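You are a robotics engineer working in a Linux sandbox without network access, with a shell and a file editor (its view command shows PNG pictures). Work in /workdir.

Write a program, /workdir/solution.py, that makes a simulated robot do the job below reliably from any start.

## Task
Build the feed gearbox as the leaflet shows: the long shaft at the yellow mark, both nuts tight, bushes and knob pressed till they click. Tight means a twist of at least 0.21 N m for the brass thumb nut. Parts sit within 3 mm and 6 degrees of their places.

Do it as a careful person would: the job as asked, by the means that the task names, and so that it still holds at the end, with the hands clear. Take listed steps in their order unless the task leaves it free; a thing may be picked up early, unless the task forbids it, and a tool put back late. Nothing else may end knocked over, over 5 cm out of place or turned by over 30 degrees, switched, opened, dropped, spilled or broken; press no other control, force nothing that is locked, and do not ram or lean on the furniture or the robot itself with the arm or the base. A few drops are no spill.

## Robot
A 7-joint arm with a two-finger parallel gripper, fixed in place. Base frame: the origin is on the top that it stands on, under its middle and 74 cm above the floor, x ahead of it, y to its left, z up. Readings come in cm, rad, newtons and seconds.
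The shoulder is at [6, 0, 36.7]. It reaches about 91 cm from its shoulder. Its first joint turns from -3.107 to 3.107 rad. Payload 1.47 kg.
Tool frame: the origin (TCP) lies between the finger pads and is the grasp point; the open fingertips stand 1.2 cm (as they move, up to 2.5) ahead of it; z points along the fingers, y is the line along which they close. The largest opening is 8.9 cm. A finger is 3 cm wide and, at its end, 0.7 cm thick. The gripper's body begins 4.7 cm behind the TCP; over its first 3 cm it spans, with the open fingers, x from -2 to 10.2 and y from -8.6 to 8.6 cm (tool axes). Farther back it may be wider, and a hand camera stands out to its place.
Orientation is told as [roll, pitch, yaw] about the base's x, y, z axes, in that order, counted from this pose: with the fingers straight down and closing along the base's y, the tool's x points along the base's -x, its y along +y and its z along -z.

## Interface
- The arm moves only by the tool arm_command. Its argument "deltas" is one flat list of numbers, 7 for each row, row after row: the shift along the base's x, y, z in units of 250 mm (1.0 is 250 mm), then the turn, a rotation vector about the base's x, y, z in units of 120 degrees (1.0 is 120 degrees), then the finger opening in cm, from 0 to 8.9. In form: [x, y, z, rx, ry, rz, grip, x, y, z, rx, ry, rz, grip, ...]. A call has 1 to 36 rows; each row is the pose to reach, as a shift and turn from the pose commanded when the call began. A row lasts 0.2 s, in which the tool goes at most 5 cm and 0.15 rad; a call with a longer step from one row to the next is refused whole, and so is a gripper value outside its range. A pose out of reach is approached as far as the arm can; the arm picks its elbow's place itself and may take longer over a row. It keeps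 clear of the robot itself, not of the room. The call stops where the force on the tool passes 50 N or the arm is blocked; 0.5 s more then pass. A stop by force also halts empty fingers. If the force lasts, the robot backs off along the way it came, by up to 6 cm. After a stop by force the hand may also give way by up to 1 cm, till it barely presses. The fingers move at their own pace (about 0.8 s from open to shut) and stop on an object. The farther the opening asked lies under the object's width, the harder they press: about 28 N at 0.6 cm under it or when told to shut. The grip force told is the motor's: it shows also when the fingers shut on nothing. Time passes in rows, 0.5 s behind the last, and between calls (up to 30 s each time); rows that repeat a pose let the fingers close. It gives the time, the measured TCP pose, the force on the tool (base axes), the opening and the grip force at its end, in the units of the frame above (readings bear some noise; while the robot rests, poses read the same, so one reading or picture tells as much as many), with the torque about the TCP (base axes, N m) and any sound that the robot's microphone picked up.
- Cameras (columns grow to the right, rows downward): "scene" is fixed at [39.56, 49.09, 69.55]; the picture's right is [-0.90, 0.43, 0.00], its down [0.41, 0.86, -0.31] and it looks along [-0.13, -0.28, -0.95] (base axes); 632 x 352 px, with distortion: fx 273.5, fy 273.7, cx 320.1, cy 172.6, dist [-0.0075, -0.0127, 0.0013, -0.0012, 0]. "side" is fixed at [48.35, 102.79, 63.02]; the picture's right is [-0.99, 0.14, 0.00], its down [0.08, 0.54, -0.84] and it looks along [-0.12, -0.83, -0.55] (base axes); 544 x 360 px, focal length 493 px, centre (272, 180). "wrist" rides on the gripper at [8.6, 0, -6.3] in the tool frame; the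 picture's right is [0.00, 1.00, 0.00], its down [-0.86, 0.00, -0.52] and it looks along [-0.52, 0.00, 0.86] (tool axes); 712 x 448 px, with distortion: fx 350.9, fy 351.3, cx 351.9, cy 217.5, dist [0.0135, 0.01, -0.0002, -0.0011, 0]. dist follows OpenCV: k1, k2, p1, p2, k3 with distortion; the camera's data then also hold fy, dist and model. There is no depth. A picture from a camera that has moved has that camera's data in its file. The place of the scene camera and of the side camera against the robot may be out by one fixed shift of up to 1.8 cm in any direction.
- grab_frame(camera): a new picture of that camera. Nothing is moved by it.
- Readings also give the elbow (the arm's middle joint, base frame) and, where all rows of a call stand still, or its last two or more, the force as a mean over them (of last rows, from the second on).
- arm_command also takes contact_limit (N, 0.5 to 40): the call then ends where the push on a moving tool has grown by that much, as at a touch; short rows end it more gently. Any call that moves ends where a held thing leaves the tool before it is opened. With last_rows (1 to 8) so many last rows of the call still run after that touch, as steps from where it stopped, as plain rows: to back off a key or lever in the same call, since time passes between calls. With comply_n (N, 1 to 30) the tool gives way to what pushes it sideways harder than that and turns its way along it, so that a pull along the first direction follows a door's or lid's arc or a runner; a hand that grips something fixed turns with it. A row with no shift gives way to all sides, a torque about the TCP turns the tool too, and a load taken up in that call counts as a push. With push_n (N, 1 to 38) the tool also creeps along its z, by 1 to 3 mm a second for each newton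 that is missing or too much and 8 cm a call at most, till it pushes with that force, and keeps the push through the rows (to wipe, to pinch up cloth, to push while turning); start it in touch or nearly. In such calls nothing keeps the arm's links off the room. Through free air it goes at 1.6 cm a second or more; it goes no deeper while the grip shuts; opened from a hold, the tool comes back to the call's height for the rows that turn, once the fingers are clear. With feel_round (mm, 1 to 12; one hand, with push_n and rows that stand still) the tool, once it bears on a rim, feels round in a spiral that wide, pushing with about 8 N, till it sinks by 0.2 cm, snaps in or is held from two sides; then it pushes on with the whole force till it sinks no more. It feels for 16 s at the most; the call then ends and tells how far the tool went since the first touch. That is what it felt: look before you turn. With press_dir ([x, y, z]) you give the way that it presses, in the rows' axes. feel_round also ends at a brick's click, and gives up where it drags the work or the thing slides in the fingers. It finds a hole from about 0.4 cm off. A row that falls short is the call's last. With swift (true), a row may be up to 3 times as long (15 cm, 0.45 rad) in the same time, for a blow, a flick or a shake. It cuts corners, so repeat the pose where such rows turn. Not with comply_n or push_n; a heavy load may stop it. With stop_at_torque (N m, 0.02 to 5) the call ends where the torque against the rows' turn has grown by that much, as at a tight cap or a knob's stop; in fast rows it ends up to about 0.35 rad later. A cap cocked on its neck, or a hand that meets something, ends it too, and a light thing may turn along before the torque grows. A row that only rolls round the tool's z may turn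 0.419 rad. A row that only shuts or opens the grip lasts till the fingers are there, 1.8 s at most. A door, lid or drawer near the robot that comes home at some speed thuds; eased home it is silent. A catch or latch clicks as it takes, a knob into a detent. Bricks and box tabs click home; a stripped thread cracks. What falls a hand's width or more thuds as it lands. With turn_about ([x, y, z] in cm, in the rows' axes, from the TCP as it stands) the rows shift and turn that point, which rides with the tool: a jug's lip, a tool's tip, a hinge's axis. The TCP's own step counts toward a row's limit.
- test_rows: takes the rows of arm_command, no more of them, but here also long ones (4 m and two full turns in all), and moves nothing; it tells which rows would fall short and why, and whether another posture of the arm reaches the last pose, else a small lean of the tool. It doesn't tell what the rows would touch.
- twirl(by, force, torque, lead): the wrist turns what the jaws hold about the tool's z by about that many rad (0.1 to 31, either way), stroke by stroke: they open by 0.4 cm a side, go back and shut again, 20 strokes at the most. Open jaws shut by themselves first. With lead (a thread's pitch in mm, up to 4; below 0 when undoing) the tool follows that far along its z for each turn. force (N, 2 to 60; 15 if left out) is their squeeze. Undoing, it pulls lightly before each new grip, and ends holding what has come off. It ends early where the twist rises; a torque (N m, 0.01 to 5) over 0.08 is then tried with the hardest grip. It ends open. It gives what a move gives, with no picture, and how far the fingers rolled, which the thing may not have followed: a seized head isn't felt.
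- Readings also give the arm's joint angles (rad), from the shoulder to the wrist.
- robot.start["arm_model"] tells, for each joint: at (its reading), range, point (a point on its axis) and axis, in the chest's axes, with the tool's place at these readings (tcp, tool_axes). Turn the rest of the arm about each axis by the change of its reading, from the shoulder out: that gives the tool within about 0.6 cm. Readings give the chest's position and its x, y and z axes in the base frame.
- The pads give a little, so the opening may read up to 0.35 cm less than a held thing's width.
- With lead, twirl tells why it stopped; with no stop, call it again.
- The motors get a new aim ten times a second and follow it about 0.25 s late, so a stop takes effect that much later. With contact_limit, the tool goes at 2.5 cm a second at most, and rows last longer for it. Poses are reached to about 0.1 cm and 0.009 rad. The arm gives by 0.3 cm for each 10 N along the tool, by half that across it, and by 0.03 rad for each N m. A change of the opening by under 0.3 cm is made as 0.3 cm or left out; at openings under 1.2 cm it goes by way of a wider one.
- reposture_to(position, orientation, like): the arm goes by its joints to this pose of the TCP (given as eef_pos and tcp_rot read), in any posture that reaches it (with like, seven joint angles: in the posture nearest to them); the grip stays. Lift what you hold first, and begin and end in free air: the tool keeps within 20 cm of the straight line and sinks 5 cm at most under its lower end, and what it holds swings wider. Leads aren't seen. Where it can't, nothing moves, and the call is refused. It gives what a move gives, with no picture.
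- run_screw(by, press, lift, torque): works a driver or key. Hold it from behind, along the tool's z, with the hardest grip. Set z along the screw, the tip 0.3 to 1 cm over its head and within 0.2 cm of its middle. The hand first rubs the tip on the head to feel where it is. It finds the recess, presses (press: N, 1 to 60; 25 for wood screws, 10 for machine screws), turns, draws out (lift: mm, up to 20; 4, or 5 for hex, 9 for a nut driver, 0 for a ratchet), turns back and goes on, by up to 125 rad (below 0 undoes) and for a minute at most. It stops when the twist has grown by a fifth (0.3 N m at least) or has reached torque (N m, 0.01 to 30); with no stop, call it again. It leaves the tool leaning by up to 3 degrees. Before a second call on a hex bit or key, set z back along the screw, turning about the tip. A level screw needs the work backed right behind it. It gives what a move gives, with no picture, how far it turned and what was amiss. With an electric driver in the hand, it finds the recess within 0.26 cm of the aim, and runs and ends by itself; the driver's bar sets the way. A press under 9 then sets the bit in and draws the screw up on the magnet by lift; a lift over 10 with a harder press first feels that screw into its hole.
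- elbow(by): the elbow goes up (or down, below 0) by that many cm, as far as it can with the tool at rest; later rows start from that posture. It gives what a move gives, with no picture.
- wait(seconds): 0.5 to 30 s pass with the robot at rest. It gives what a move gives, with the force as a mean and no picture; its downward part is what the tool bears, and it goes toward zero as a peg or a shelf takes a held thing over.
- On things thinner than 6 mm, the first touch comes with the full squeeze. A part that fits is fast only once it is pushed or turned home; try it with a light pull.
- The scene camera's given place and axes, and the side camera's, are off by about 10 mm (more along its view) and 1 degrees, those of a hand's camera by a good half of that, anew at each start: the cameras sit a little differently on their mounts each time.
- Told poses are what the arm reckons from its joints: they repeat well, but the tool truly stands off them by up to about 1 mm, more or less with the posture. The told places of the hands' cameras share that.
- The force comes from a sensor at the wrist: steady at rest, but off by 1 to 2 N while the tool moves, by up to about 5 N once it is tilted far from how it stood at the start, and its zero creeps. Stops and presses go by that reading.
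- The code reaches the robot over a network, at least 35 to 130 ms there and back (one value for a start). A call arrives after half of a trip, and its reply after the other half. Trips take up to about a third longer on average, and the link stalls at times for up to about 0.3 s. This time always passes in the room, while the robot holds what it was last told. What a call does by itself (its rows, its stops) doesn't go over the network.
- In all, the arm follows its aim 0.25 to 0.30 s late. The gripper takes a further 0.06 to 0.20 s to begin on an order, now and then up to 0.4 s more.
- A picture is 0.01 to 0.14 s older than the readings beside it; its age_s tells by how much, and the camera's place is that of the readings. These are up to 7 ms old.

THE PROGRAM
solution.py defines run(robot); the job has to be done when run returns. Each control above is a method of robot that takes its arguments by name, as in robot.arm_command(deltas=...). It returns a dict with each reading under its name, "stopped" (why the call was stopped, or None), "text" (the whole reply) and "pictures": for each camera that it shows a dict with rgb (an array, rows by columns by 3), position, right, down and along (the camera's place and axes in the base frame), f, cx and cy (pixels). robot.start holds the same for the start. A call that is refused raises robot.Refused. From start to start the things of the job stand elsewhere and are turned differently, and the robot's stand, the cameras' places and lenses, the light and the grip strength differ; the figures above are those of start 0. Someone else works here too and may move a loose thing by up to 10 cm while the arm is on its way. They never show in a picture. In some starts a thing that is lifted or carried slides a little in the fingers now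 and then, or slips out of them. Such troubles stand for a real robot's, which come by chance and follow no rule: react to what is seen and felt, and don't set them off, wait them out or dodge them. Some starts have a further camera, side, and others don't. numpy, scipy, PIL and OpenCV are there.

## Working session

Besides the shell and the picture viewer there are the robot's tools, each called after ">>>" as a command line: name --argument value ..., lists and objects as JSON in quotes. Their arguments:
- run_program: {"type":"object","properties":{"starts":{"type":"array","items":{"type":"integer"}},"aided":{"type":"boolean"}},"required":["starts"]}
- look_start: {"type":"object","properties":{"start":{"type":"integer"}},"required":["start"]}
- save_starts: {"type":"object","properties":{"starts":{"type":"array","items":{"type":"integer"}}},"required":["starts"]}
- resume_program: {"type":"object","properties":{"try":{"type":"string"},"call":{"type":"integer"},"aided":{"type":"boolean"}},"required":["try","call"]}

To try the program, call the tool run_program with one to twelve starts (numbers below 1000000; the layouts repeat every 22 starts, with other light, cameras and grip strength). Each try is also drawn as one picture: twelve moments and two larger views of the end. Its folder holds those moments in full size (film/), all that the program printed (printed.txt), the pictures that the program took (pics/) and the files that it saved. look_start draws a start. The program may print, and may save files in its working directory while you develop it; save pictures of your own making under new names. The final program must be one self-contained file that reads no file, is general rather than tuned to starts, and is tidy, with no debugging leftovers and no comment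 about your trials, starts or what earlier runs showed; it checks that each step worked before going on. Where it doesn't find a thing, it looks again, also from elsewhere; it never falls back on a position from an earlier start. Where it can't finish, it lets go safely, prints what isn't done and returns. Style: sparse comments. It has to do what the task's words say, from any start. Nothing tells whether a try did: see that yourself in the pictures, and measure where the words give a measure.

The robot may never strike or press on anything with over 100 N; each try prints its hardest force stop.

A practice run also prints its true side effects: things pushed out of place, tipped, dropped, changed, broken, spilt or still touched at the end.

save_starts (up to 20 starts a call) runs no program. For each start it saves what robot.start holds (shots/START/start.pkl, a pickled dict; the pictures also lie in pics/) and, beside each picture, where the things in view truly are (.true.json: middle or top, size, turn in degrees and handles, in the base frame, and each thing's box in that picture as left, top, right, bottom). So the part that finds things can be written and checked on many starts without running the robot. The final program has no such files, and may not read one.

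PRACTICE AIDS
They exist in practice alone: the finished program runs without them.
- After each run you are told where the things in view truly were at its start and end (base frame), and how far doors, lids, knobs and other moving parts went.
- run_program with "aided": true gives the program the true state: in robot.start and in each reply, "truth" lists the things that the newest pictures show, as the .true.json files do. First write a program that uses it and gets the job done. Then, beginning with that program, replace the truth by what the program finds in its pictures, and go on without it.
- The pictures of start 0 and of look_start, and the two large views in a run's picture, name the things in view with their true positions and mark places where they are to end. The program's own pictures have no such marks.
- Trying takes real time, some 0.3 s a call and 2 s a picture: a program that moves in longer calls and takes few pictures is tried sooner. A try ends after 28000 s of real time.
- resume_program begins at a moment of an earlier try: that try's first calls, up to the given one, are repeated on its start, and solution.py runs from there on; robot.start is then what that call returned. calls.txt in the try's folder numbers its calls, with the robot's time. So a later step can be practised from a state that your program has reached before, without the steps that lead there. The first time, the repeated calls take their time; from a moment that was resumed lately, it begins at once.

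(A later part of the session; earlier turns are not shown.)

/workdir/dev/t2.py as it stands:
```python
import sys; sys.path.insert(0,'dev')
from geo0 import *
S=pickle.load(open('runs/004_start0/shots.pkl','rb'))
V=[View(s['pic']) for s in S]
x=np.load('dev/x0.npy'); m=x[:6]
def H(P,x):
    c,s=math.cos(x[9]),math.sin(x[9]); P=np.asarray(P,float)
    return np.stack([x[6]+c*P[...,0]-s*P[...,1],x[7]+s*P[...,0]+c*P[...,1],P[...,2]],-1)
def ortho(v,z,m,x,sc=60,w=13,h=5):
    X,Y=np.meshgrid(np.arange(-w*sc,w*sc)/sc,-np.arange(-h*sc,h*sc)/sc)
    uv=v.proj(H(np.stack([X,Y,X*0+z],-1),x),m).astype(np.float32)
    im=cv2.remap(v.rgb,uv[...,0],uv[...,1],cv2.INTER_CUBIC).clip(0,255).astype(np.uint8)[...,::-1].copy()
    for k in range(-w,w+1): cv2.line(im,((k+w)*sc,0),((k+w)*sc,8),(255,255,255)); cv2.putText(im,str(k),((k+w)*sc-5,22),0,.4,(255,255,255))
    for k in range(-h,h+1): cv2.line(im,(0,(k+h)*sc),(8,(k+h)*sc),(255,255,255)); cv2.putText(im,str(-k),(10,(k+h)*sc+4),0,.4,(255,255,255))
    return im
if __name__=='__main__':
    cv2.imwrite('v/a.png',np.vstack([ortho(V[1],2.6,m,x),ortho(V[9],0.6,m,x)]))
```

```bash
cd /workdir; ls; ls dev runs v | head -100; cat dev/base0.py
```

```text
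dev
pics
runs
shots
solution.py
start0
v
dev:
base0.py
geo0.py
mont.py
shots.py
t1.py
t2.py
t3.py
t4.py
t5.py
t6.py
t7.py
x0.npy
x1.npy

runs:
002_start0
003_start0
004_start0
005_start0
006_start0
007_start1
007_start13
007_start14
007_start15
007_start16
007_start18
007_start19
007_start2
007_start4
007_start6
007_start7
007_start8

v:
a.png
b.png
m0.png
m12.png
m18.png
m6.png
s
scene0.png
side0.png
import math, pickle
import numpy as np, cv2
from scipy.spatial.transform import Rotation as Rot
R0 = np.diag([-1.0, 1.0, -1.0])
d=math.radians
def rot(rv): return Rot.from_rotvec(rv).as_matrix()
def rvec(R): return Rot.from_matrix(R).as_rotvec()
def Rz(a): return rot([0,0,a])
def toR(rpy): return Rot.from_euler('xyz', rpy).as_matrix() @ R0
def ori(yaw,tilt=0): return Rz(yaw)@rot([0,tilt,0])@R0
def wrap(a): return (a+math.pi)%(2*math.pi)-math.pi
def azim(p): return math.atan2(p[1],p[0]-6)
class Arm:
    def __init__(s, robot):
        s.r = robot; s.last = robot.start; s.grip = 8.9; s.shots=[]; s.cp=s.p; s.cR=s.R
    @property
    def p(s): return np.array(s.last['eef_pos'], float)
    @property
    def R(s): return toR(s.last['tcp_rot'])
    def send(s, poses, quiet=False, **kw):
        for k in range(0,len(poses),36):
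            rows=[]
            for p,R in poses[k:k+36]:
                rows += list((p-s.cp)/25)+list(rvec(R@s.cR.T)/(2*math.pi/3))+[s.grip]
            s.last = s.r.arm_command(deltas=[float(x) for x in rows], **kw)
            s.cp,s.cR=p,R
            e=s.p-p; w=rvec(s.R@R.T)
            print('go', np.round(p,2), 'err', e.round(2), w.round(3), 'F', s.last['force'], 'w',s.last['gripper_width'], 'q',s.last['joint angles'],s.last['stopped'])
            if s.last['stopped'] or np.linalg.norm(e)>.5 or kw:
                print('    ',' | '.join(l for l in s.last['text'].split('\n') if not l.startswith(('chest','elbow','joint angles'))))
                s.cp,s.cR=s.p,s.R
                return False
        return True
    def go(s, p=None, R=None, grip=None, step=4.5, hold=1, **kw):
        p0, Ra = s.cp, s.cR
        p = p0 if p is None else np.array(p, float); R = Ra if R is None else R
        if grip is not None: s.grip = grip
        dd = p-p0; w = rvec(R@Ra.T)
        n = max(1, int(math.ceil(max(np.linalg.norm(dd)/step, np.linalg.norm(w)/0.14))))
        return s.send([(p0+dd*i/n, rot(w*i/n)@Ra) for i in list(range(1,n+1))+[n]*hold], **kw)
    def travel(s,p,yaw,tilt=0,hold=1):
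        p=np.array(p,float); p0=s.cp
        y0=math.atan2(-s.cR[0,1],s.cR[1,1]); w0=rvec(s.cR@ori(y0).T); w0=Rz(-y0)@w0
        a0,a1=azim(p0),azim(p); q7=s.last['joint angles'][6]
        s0=q7+wrap(a0-y0-math.pi-q7); s1=wrap(a1-yaw-math.pi)
        r0,r1=math.hypot(p0[0]-6,p0[1]),math.hypot(p[0]-6,p[1])
        def at(t):
            a=a0+(a1-a0)*t; r=r0+(r1-r0)*t
            return np.array([6+r*math.cos(a),r*math.sin(a),p0[2]+(p[2]-p0[2])*t]), Rz(a-(s0+(s1-s0)*t)-math.pi)@rot(w0*(1-t)+np.array([0,tilt,0])*t)@R0
        n=1
        while True:
            ps=[at(i/n) for i in range(n+1)]
            if all(np.linalg.norm(b[0]-a[0])<4.5 and np.linalg.norm(rvec(b[1]@a[1].T))<.14 for a,b in zip(ps,ps[1:])): break
            n+=1
        return s.send(ps[1:]+ps[-1:]*hold)
    def shot(s, cam='wrist', tag=''):
        r = s.r.grab_frame(camera=cam)
        s.shots.append(dict(p=s.p, R=s.R, pic=r['pictures'][cam], cam=cam, tag=tag, w=s.last['gripper_width']))
        s.save()
        return r
    def save(s): pickle.dump(s.shots, open('shots.pkl','wb'))
def look_pose(target, dist, heading, pitch):
    a = np.array([math.cos(heading)*math.cos(pitch), math.sin(heading)*math.cos(pitch), -math.sin(pitch)])
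    tilt = pitch-math.radians(58.86)
    cam = np.array(target)-a*dist
    return cam - ori(heading,tilt)@np.array([8.6,0,-6.3]), heading, tilt
class Kin:
    def __init__(s, start):
        m=start['arm_model']; s.at=np.array(m['at']); s.lim=np.array(m['range']); o=np.array(start['chest position'],float)
        s.pt=np.array(m['point'])+o; s.ax=np.array(m['axis'],float); s.ax/=np.linalg.norm(s.ax,axis=1)[:,None]
        s.tcp=np.array(m['tcp'])+o; s.Rt=np.array(m['tool_axes'],float).T
    def fk(s,q):
        R=np.eye(3); t=np.zeros(3); pts=[]; axs=[]
        for p,a,r in zip(s.pt,s.ax,Rot.from_rotvec(s.ax*(q-s.at)[:,None]).as_matrix()):
            pts.append(R@p+t); axs.append(R@a); t=t+R@(p-r@p); R=R@r
        return R@s.tcp+t, R@s.Rt, np.array(pts), np.array(axs)
    def ik(s,p,R):
        f=p-24.7*R[:,2]; az=azim(f); yaw=math.atan2(-R[0,1],R[1,1])
        q=np.array([az,.4,0,2.0,0,.8,wrap(az-yaw-math.pi)])
        W=np.array([0,0,3,0,.1,0,0])
        for i in range(60):
            t,Rt,pts,axs=s.fk(q); e=np.r_[(p-t)/20,rvec(R@Rt.T)]
            J=np.r_[np.cross(axs,t-pts).T/20,axs.T]
            dq=np.linalg.solve(J.T@J+np.diag(W**2)*1e-4+np.eye(7)*1e-4,J.T@e-1e-4*W**2*q)
            q=q+dq*min(1,.4/(abs(dq).max()+1e-9))
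            if abs(dq).max()<1e-3: break
        q[6]=wrap(q[6])
        return q, np.linalg.norm(e)
def rpy(R): return [float(v) for v in Rot.from_matrix(R@R0).as_euler('xyz')]
def tipz(w): return 1.25+math.sqrt(5.5**2-(3.5465-(8.9-w)/2)**2)-4.204
def brief(r): return ' | '.join(l for l in r['text'].split('\n') if not l.startswith(('chest','elbow','joint angles','joints allow','tcp_rot','hardest')))
class Arm2(Arm):
    def __init__(s,robot): super().__init__(robot); s.k=Kin(robot.start) if 'arm_model' in robot.start else Kin(pickle.load(open('/workdir/shots/0/start.pkl','rb')))
    def jump(s,p,R):
        p=np.array(p,float); q,e=s.k.ik(p,R); t0=s.last.get('clock',0)
        s.last=s.r.reposture_to(position=[float(v) for v in p],orientation=rpy(R),like=[float(v) for v in q])
        s.cp,s.cR=p,R
        print('jump',p.round(2),'ik',q.round(2),round(e,3),'got',s.last['joint angles'],'err',(s.p-p).round(2),rvec(s.R@R.T).round(3),'t',round(s.last['clock']-t0,1),s.last['stopped'])
    def fingers(s,w,n=5):
        s.grip=w; s.last=s.r.arm_command(deltas=[0,0,0,0,0,0,w]*n); print('fingers',w,brief(s.last))
    def still(s,n=3,**kw):
        s.last=s.r.arm_command(deltas=[0,0,0,0,0,0,s.grip]*n,**kw); print('still',kw,brief(s.last))
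        if kw: s.cp,s.cR=s.p,s.R
HX=(39.8665, 22.2991, 0.7843)
def HP(u,v,z): return np.array([HX[0]+u*math.cos(HX[2])-v*math.sin(HX[2]),HX[1]+u*math.sin(HX[2])+v*math.cos(HX[2]),z])
```

```bash
cd /workdir; cat dev/geo0.py dev/t3.py dev/mont.py dev/shots.py; tail -80 solution.py
```

```text
import pickle,numpy as np,cv2,math
from scipy.optimize import least_squares
from scipy.ndimage import map_coordinates
from scipy.spatial.transform import Rotation as Rot
def rot(rv): return Rot.from_rotvec(rv).as_matrix()
class View:
    def __init__(s,pic):
        s.rgb=pic['rgb'].astype(np.float32); s.pos=np.array(pic['position'],float)
        A=np.array([pic['right'],pic['down'],pic['along']],float).T
        u,_,vt=np.linalg.svd(A); s.A=u@vt
        s.f=np.array([pic['f'],pic.get('fy',pic['f'])]); s.c=np.array([pic['cx'],pic['cy']]); s.dist=np.array(pic.get('dist',[0]*5),float)
    def pose(s,m): return s.pos+s.A@m[:3], s.A@rot(m[3:6])
    def proj(s,P,m):
        o,A=s.pose(m); Q=(np.asarray(P)-o)@A
        x,y=Q[...,0]/Q[...,2],Q[...,1]/Q[...,2]; k1,k2,p1,p2,k3=s.dist; r=x*x+y*y; g=1+r*(k1+r*(k2+r*k3))
        return np.stack([x*g+2*p1*x*y+p2*(r+2*x*x), y*g+p1*(r+2*y*y)+2*p2*x*y],-1)*s.f+s.c
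    def back(s,uv,z,m):
        o,A=s.pose(m); K=np.array([[s.f[0],0,s.c[0]],[0,s.f[1],s.c[1]],[0,0,1]])
        xy=cv2.undistortPoints(np.array(uv,float).reshape(-1,1,2),K,s.dist)[:,0]
        D=np.c_[xy,np.ones(len(xy))]@A.T
        return o+D*((z-o[2])/D[:,2])[:,None]
def samp(im,uv): return map_coordinates(im,[uv[...,1],uv[...,0]],order=1,mode='nearest')
import sys; sys.path.insert(0,'dev')
from t2 import *
from scipy.ndimage import gaussian_filter1d
def model(g):
    sp,rb,L,W=g
    P=[];N=[]
    a=np.linspace(0,2*np.pi,24,endpoint=False); n=np.c_[np.cos(a),np.sin(a)]
    for k in(-1,0,1): P.append(n*rb+[k*sp,0]); N.append(-n)
    for s in (-1,1):
        t=np.linspace(-8.8,8.8,30); P.append(np.c_[t,t*0+s*W]); N.append(np.c_[t*0,t*0+s])
        t=np.linspace(-2.1,2.1,12); P.append(np.c_[t*0+s*L,t]); N.append(np.c_[t*0+s,t*0])
    return np.vstack(P),np.vstack(N)
def meas(v,x,g):
    P,N=model(g); z=np.full((len(P),1),x[8]); m=x[:6]
    uv=v.proj(H(np.c_[P,z],x),m); T=np.c_[-N[:,1],N[:,0]]
    t=v.proj(H(np.c_[P+.01*T,z],x),m)-uv; n=np.c_[t[:,1],-t[:,0]]; n/=np.linalg.norm(n,axis=1)[:,None]
    o=v.proj(H(np.c_[P+.01*N,z],x),m)-uv; n*=np.sign((n*o).sum(1))[:,None]
    s=np.arange(-4,4.01,.25); q=uv[:,None]+n[:,None]*s[None,:,None]
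    f=v.rgb[...,0]-v.rgb[...,2]; pr=samp(f,q); gr=-gaussian_filter1d(pr,3,axis=1,order=1)
    k=gr[:,1:-1].argmax(1)+1; i=np.arange(len(k)); a,b,c=gr[i,k-1],gr[i,k],gr[i,k+1]
    off=s[k]+.25*.5*(a-c)/np.minimum(a-2*b+c,-1e-6)
    ok=(pr[:,0]>25)&(pr.min(1)<-15)&(abs(off)<2.5)&(uv>5).all(1)&(uv<[706,442]).all(1)
    return ok,uv+n*off[:,None],n
for fixsp,freef in[(0,0),(1,0),(0,1),(1,1)]:
    x=np.load('dev/x0.npy')[:10]; g=np.array([3.963,.95,9.92,3.17]); k=np.zeros(3); f0=np.array([350.9,351.3]); c0=np.array([351.9,217.5])
    for it in range(4):
        M=[meas(v,x,g) for v in V[:11]]
        def res(p,split=False):
            x=p[:10]; g=p[10:14].copy()
            P,N=model(g); P=H(np.c_[P,np.full(len(P),x[8])],x); out=[]
            for v,(ok,uv,n) in zip(V,M):
                v.f=f0*(1+p[14]); v.c=c0+p[15:17]
                out.append(((v.proj(P,x[:6])-uv)*n).sum(1)[ok])
            if split: return out
            return np.concatenate(out+[[(g[0]-4)*1e4*fixsp],p[14:17]*1e4*(1-freef)])
        p=least_squares(res,np.r_[x,g,k],loss='soft_l1',f_scale=.3,x_scale='jac').x; x,g,k=p[:10],p[10:14],p[14:]
    print(p.round(4).tolist(), [round(float(np.std(o)),2) for o in res(p,True)])
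    for v in V: v.f=f0;v.c=c0
    if not fixsp and not freef: np.save('dev/x1.npy',x)
import sys,cv2,numpy as np
# usage: mont.py out cols scale [crop=x0,y0,x1,y1] files...
out,cols,sc=sys.argv[1],int(sys.argv[2]),float(sys.argv[3]); fs=sys.argv[4:]
crop=None
if fs[0].startswith('crop='): crop=list(map(int,fs[0][5:].split(','))); fs=fs[1:]
ims=[]
for f in fs:
    im=cv2.imread(f)
    if crop: im=im[crop[1]:crop[3],crop[0]:crop[2]]
    im=cv2.resize(im,None,fx=sc,fy=sc,interpolation=cv2.INTER_CUBIC if sc>1 else cv2.INTER_AREA)
    cv2.putText(im,f.split('/')[-1][:-4],(3,14),0,0.5,(0,255,255),1)
    ims.append(im)
h=max(i.shape[0] for i in ims); w=max(i.shape[1] for i in ims)
ims=[np.pad(i,((0,h-i.shape[0]),(0,w-i.shape[1]),(0,0))) for i in ims]
while len(ims)%cols: ims.append(ims[0]*0)
cv2.imwrite(out,np.vstack([np.hstack(ims[j:j+cols]) for j in range(0,len(ims),cols)]))
import sys,pickle,cv2,os
s=pickle.load(open(sys.argv[1]+'/shots.pkl','rb'))
os.makedirs('v/s',exist_ok=True)
for f in os.listdir('v/s'): os.remove('v/s/'+f)
for i,x in enumerate(s): cv2.imwrite(f'v/s/{i:02d}.png',x['pic']['rgb'][...,::-1])
print(len(s))
        n = max(1, int(math.ceil(max(np.linalg.norm(dd)/step, np.linalg.norm(w)/0.14))))
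        return s.send([(p0+dd*i/n, rot(w*i/n)@Ra) for i in list(range(1,n+1))+[n]*hold], **kw)
    def travel(s,p,yaw,tilt=0,hold=1):
        p=np.array(p,float); p0=s.cp
        y0=math.atan2(-s.cR[0,1],s.cR[1,1]); w0=rvec(s.cR@ori(y0).T); w0=Rz(-y0)@w0
        a0,a1=azim(p0),azim(p); q7=s.last['joint angles'][6]
        s0=q7+wrap(a0-y0-math.pi-q7); s1=wrap(a1-yaw-math.pi)
        r0,r1=math.hypot(p0[0]-6,p0[1]),math.hypot(p[0]-6,p[1])
        def at(t):
            a=a0+(a1-a0)*t; r=r0+(r1-r0)*t
            return np.array([6+r*math.cos(a),r*math.sin(a),p0[2]+(p[2]-p0[2])*t]), Rz(a-(s0+(s1-s0)*t)-math.pi)@rot(w0*(1-t)+np.array([0,tilt,0])*t)@R0
        n=1
        while True:
            ps=[at(i/n) for i in range(n+1)]
            if all(np.linalg.norm(b[0]-a[0])<4.5 and np.linalg.norm(rvec(b[1]@a[1].T))<.14 for a,b in zip(ps,ps[1:])): break
            n+=1
        return s.send(ps[1:]+ps[-1:]*hold)
    def shot(s, cam='wrist', tag=''):
        r = s.r.grab_frame(camera=cam)
        s.shots.append(dict(p=s.p, R=s.R, pic=r['pictures'][cam], cam=cam, tag=tag, w=s.last['gripper_width']))
        s.save()
        return r
    def save(s): pickle.dump(s.shots, open('shots.pkl','wb'))
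def look_pose(target, dist, heading, pitch):
    a = np.array([math.cos(heading)*math.cos(pitch), math.sin(heading)*math.cos(pitch), -math.sin(pitch)])
    tilt = pitch-math.radians(58.86)
    cam = np.array(target)-a*dist
    return cam - ori(heading,tilt)@np.array([8.6,0,-6.3]), heading, tilt
class Kin:
    def __init__(s, start):
        m=start['arm_model']; s.at=np.array(m['at']); s.lim=np.array(m['range']); o=np.array(start['chest position'],float)
        s.pt=np.array(m['point'])+o; s.ax=np.array(m['axis'],float); s.ax/=np.linalg.norm(s.ax,axis=1)[:,None]
        s.tcp=np.array(m['tcp'])+o; s.Rt=np.array(m['tool_axes'],float).T
    def fk(s,q):
        R=np.eye(3); t=np.zeros(3); pts=[]; axs=[]
        for p,a,r in zip(s.pt,s.ax,Rot.from_rotvec(s.ax*(q-s.at)[:,None]).as_matrix()):
            pts.append(R@p+t); axs.append(R@a); t=t+R@(p-r@p); R=R@r
        return R@s.tcp+t, R@s.Rt, np.array(pts), np.array(axs)
    def ik(s,p,R):
        f=p-24.7*R[:,2]; az=azim(f); yaw=math.atan2(-R[0,1],R[1,1])
        q=np.array([az,.4,0,2.0,0,.8,wrap(az-yaw-math.pi)])
        W=np.array([0,0,3,0,.1,0,0])
        for i in range(60):
            t,Rt,pts,axs=s.fk(q); e=np.r_[(p-t)/20,rvec(R@Rt.T)]
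            J=np.r_[np.cross(axs,t-pts).T/20,axs.T]
            dq=np.linalg.solve(J.T@J+np.diag(W**2)*1e-4+np.eye(7)*1e-4,J.T@e-1e-4*W**2*q)
            q=q+dq*min(1,.4/(abs(dq).max()+1e-9))
            if abs(dq).max()<1e-3: break
        q[6]=wrap(q[6])
        return q, np.linalg.norm(e)
def rpy(R): return [float(v) for v in Rot.from_matrix(R@R0).as_euler('xyz')]
def tipz(w): return 1.25+math.sqrt(5.5**2-(3.5465-(8.9-w)/2)**2)-4.204
def brief(r): return ' | '.join(l for l in r['text'].split('\n') if not l.startswith(('chest','elbow','joint angles','joints allow','tcp_rot','hardest')))
class Arm2(Arm):
    def __init__(s,robot): super().__init__(robot); s.k=Kin(robot.start) if 'arm_model' in robot.start else Kin(pickle.load(open('/workdir/shots/0/start.pkl','rb')))
    def jump(s,p,R):
        p=np.array(p,float); q,e=s.k.ik(p,R); t0=s.last.get('clock',0)
        s.last=s.r.reposture_to(position=[float(v) for v in p],orientation=rpy(R),like=[float(v) for v in q])
        s.cp,s.cR=p,R
        print('jump',p.round(2),'ik',q.round(2),round(e,3),'got',s.last['joint angles'],'err',(s.p-p).round(2),rvec(s.R@R.T).round(3),'t',round(s.last['clock']-t0,1),s.last['stopped'])
    def fingers(s,w,n=5):
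        s.grip=w; s.last=s.r.arm_command(deltas=[0,0,0,0,0,0,w]*n); print('fingers',w,brief(s.last))
    def still(s,n=3,**kw):
        s.last=s.r.arm_command(deltas=[0,0,0,0,0,0,s.grip]*n,**kw); print('still',kw,brief(s.last))
        if kw: s.cp,s.cR=s.p,s.R
HX=(39.8665, 22.2991, 0.7843)
def HP(u,v,z): return np.array([HX[0]+u*math.cos(HX[2])-v*math.sin(HX[2]),HX[1]+u*math.sin(HX[2])+v*math.cos(HX[2]),z])
def run(robot):
    a = Arm2(robot)
    def cam(c,h,t,tag):
        R=ori(h,t); a.jump(np.array(c)-R@[8.6,0,-6.3],R); r=a.shot(tag=tag); a.shots[-1]['truth']=r['truth']; a.save(); return r
    T=list(robot.start['truth'])
    az=d(20); r=cam([6+48*math.cos(az),48*math.sin(az),48],az+math.pi,d(20),'first'); T+=r['truth']
    L=[t for t in T if t['name']=='long gear shaft'][0]; y=d(L['yaw']+180); c=np.array(L['centre'][:2])-Rz(y)[:2,:2]@[23.5,-8.05]
    P=lambda u,v,z: np.r_[c+Rz(y)[:2,:2]@[u,v],z]
    for h,t,dist in [(90,0,21),(180,10,24),(270,0,21)]:
        p,hh,tt=look_pose(P(0,0,2.6),dist,y+d(h),d(58.86+t)); a.jump(p,ori(hh,tt)); a.shot(tag='cal')
    for u,v,h,t in [(-8,4,180,0),(-2,4,180,28),(15,4,180,31),(33,4,180,31),(10,18,270,25),(-10,-6,90,20)]:
        cam(P(u,v,40),y+d(h),d(t),'survey')
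    pickle.dump((c,y,robot.start),open('meta.pkl','wb'))
```

```bash
cd /workdir; python dev/shots.py runs/007_start1; python dev/mont.py v/a.png 3 0.8 v/s/0[0-9].png; python - <<'E'
import pickle
s=pickle.load(open('runs/007_start1/shots.pkl','rb'))
for t in s[5]['truth']: print(t)
E
```

```text
10
{'name': 'long gear shaft', 'centre': [62.2, 33.2, 5.1], 'size': [1.1, 1.3, 9.0], 'yaw': -135.0, 'tilt': 0, 'foot_top_z': [0.6, 9.6]}
{'name': 'shaft washer', 'centre': [32.5, 3.5, 2.1], 'size': [2.4, 2.4, 0.4], 'yaw': -135.0, 'tilt': 0, 'foot_top_z': [1.9, 2.3]}
{'name': 'short gear shaft', 'centre': [65.6, 36.6, 4.0], 'size': [1.1, 1.3, 6.9], 'yaw': -135.0, 'tilt': 0, 'foot_top_z': [0.6, 7.5]}
{'name': 'shaft washer', 'centre': [28.6, -0.3, 2.1], 'size': [2.4, 2.4, 0.4], 'yaw': -135.0, 'tilt': 0, 'foot_top_z': [1.9, 2.3]}
{'name': 'short gear shaft', 'centre': [58.8, 29.9, 4.0], 'size': [1.1, 1.3, 6.9], 'yaw': -135.0, 'tilt': 0, 'foot_top_z': [0.6, 7.5]}
{'name': 'shaft washer', 'centre': [24.7, -4.2, 2.1], 'size': [2.4, 2.4, 0.4], 'yaw': -135.0, 'tilt': 0, 'foot_top_z': [1.9, 2.3]}
{'name': 'small gear', 'centre': [22.5, 27.8, 0.8], 'size': [3.4, 3.4, 1.6], 'yaw': -138.0, 'tilt': 0, 'foot_top_z': [0.0, 1.6]}
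{'name': 'large gear', 'centre': [18.6, 8.4, 0.8], 'size': [5.4, 5.4, 1.6], 'yaw': -123.0, 'tilt': 0, 'foot_top_z': [0.0, 1.6]}
{'name': 'small gear', 'centre': [50.8, 41.0, 0.8], 'size': [3.4, 3.4, 1.6], 'yaw': -38.0, 'tilt': 0, 'foot_top_z': [0.0, 1.6]}
{'name': 'large gear', 'centre': [28.7, 11.7, 0.8], 'size': [5.4, 5.4, 1.6], 'yaw': -159.0, 'tilt': 0, 'foot_top_z': [0.0, 1.6]}
{'name': 'gear spacer', 'centre': [58.6, 50.0, 0.8], 'size': [2.0, 2.0, 1.6], 'yaw': -163.0, 'tilt': 0, 'foot_top_z': [0.0, 1.6]}
{'name': 'gear spacer', 'centre': [15.0, -4.2, 0.8], 'size': [2.0, 2.0, 1.6], 'yaw': 134.0, 'tilt': 0, 'foot_top_z': [0.0, 1.6]}
{'name': 'gear bridge', 'centre': [33.7, 34.4, 0.5], 'size': [20.0, 3.0, 1.0], 'yaw': 78.0, 'tilt': 0, 'foot_top_z': [0.0, 1.0]}
{'name': 'flanged bush', 'centre': [78.3, 37.4, 1.2], 'size': [2.4, 2.4, 2.3], 'yaw': 117.0, 'tilt': 0, 'foot_top_z': [0.0, 2.3]}
{'name': 'flanged bush', 'centre': [68.4, 33.2, 1.2], 'size': [2.4, 2.4, 2.3], 'yaw': -159.0, 'tilt': 0, 'foot_top_z': [0.0, 2.3]}
{'name': 'flanged bush', 'centre': [54.1, 26.2, 1.2], 'size': [2.4, 2.4, 2.3], 'yaw': 51.0, 'tilt': 0, 'foot_top_z': [0.0, 2.3]}
```

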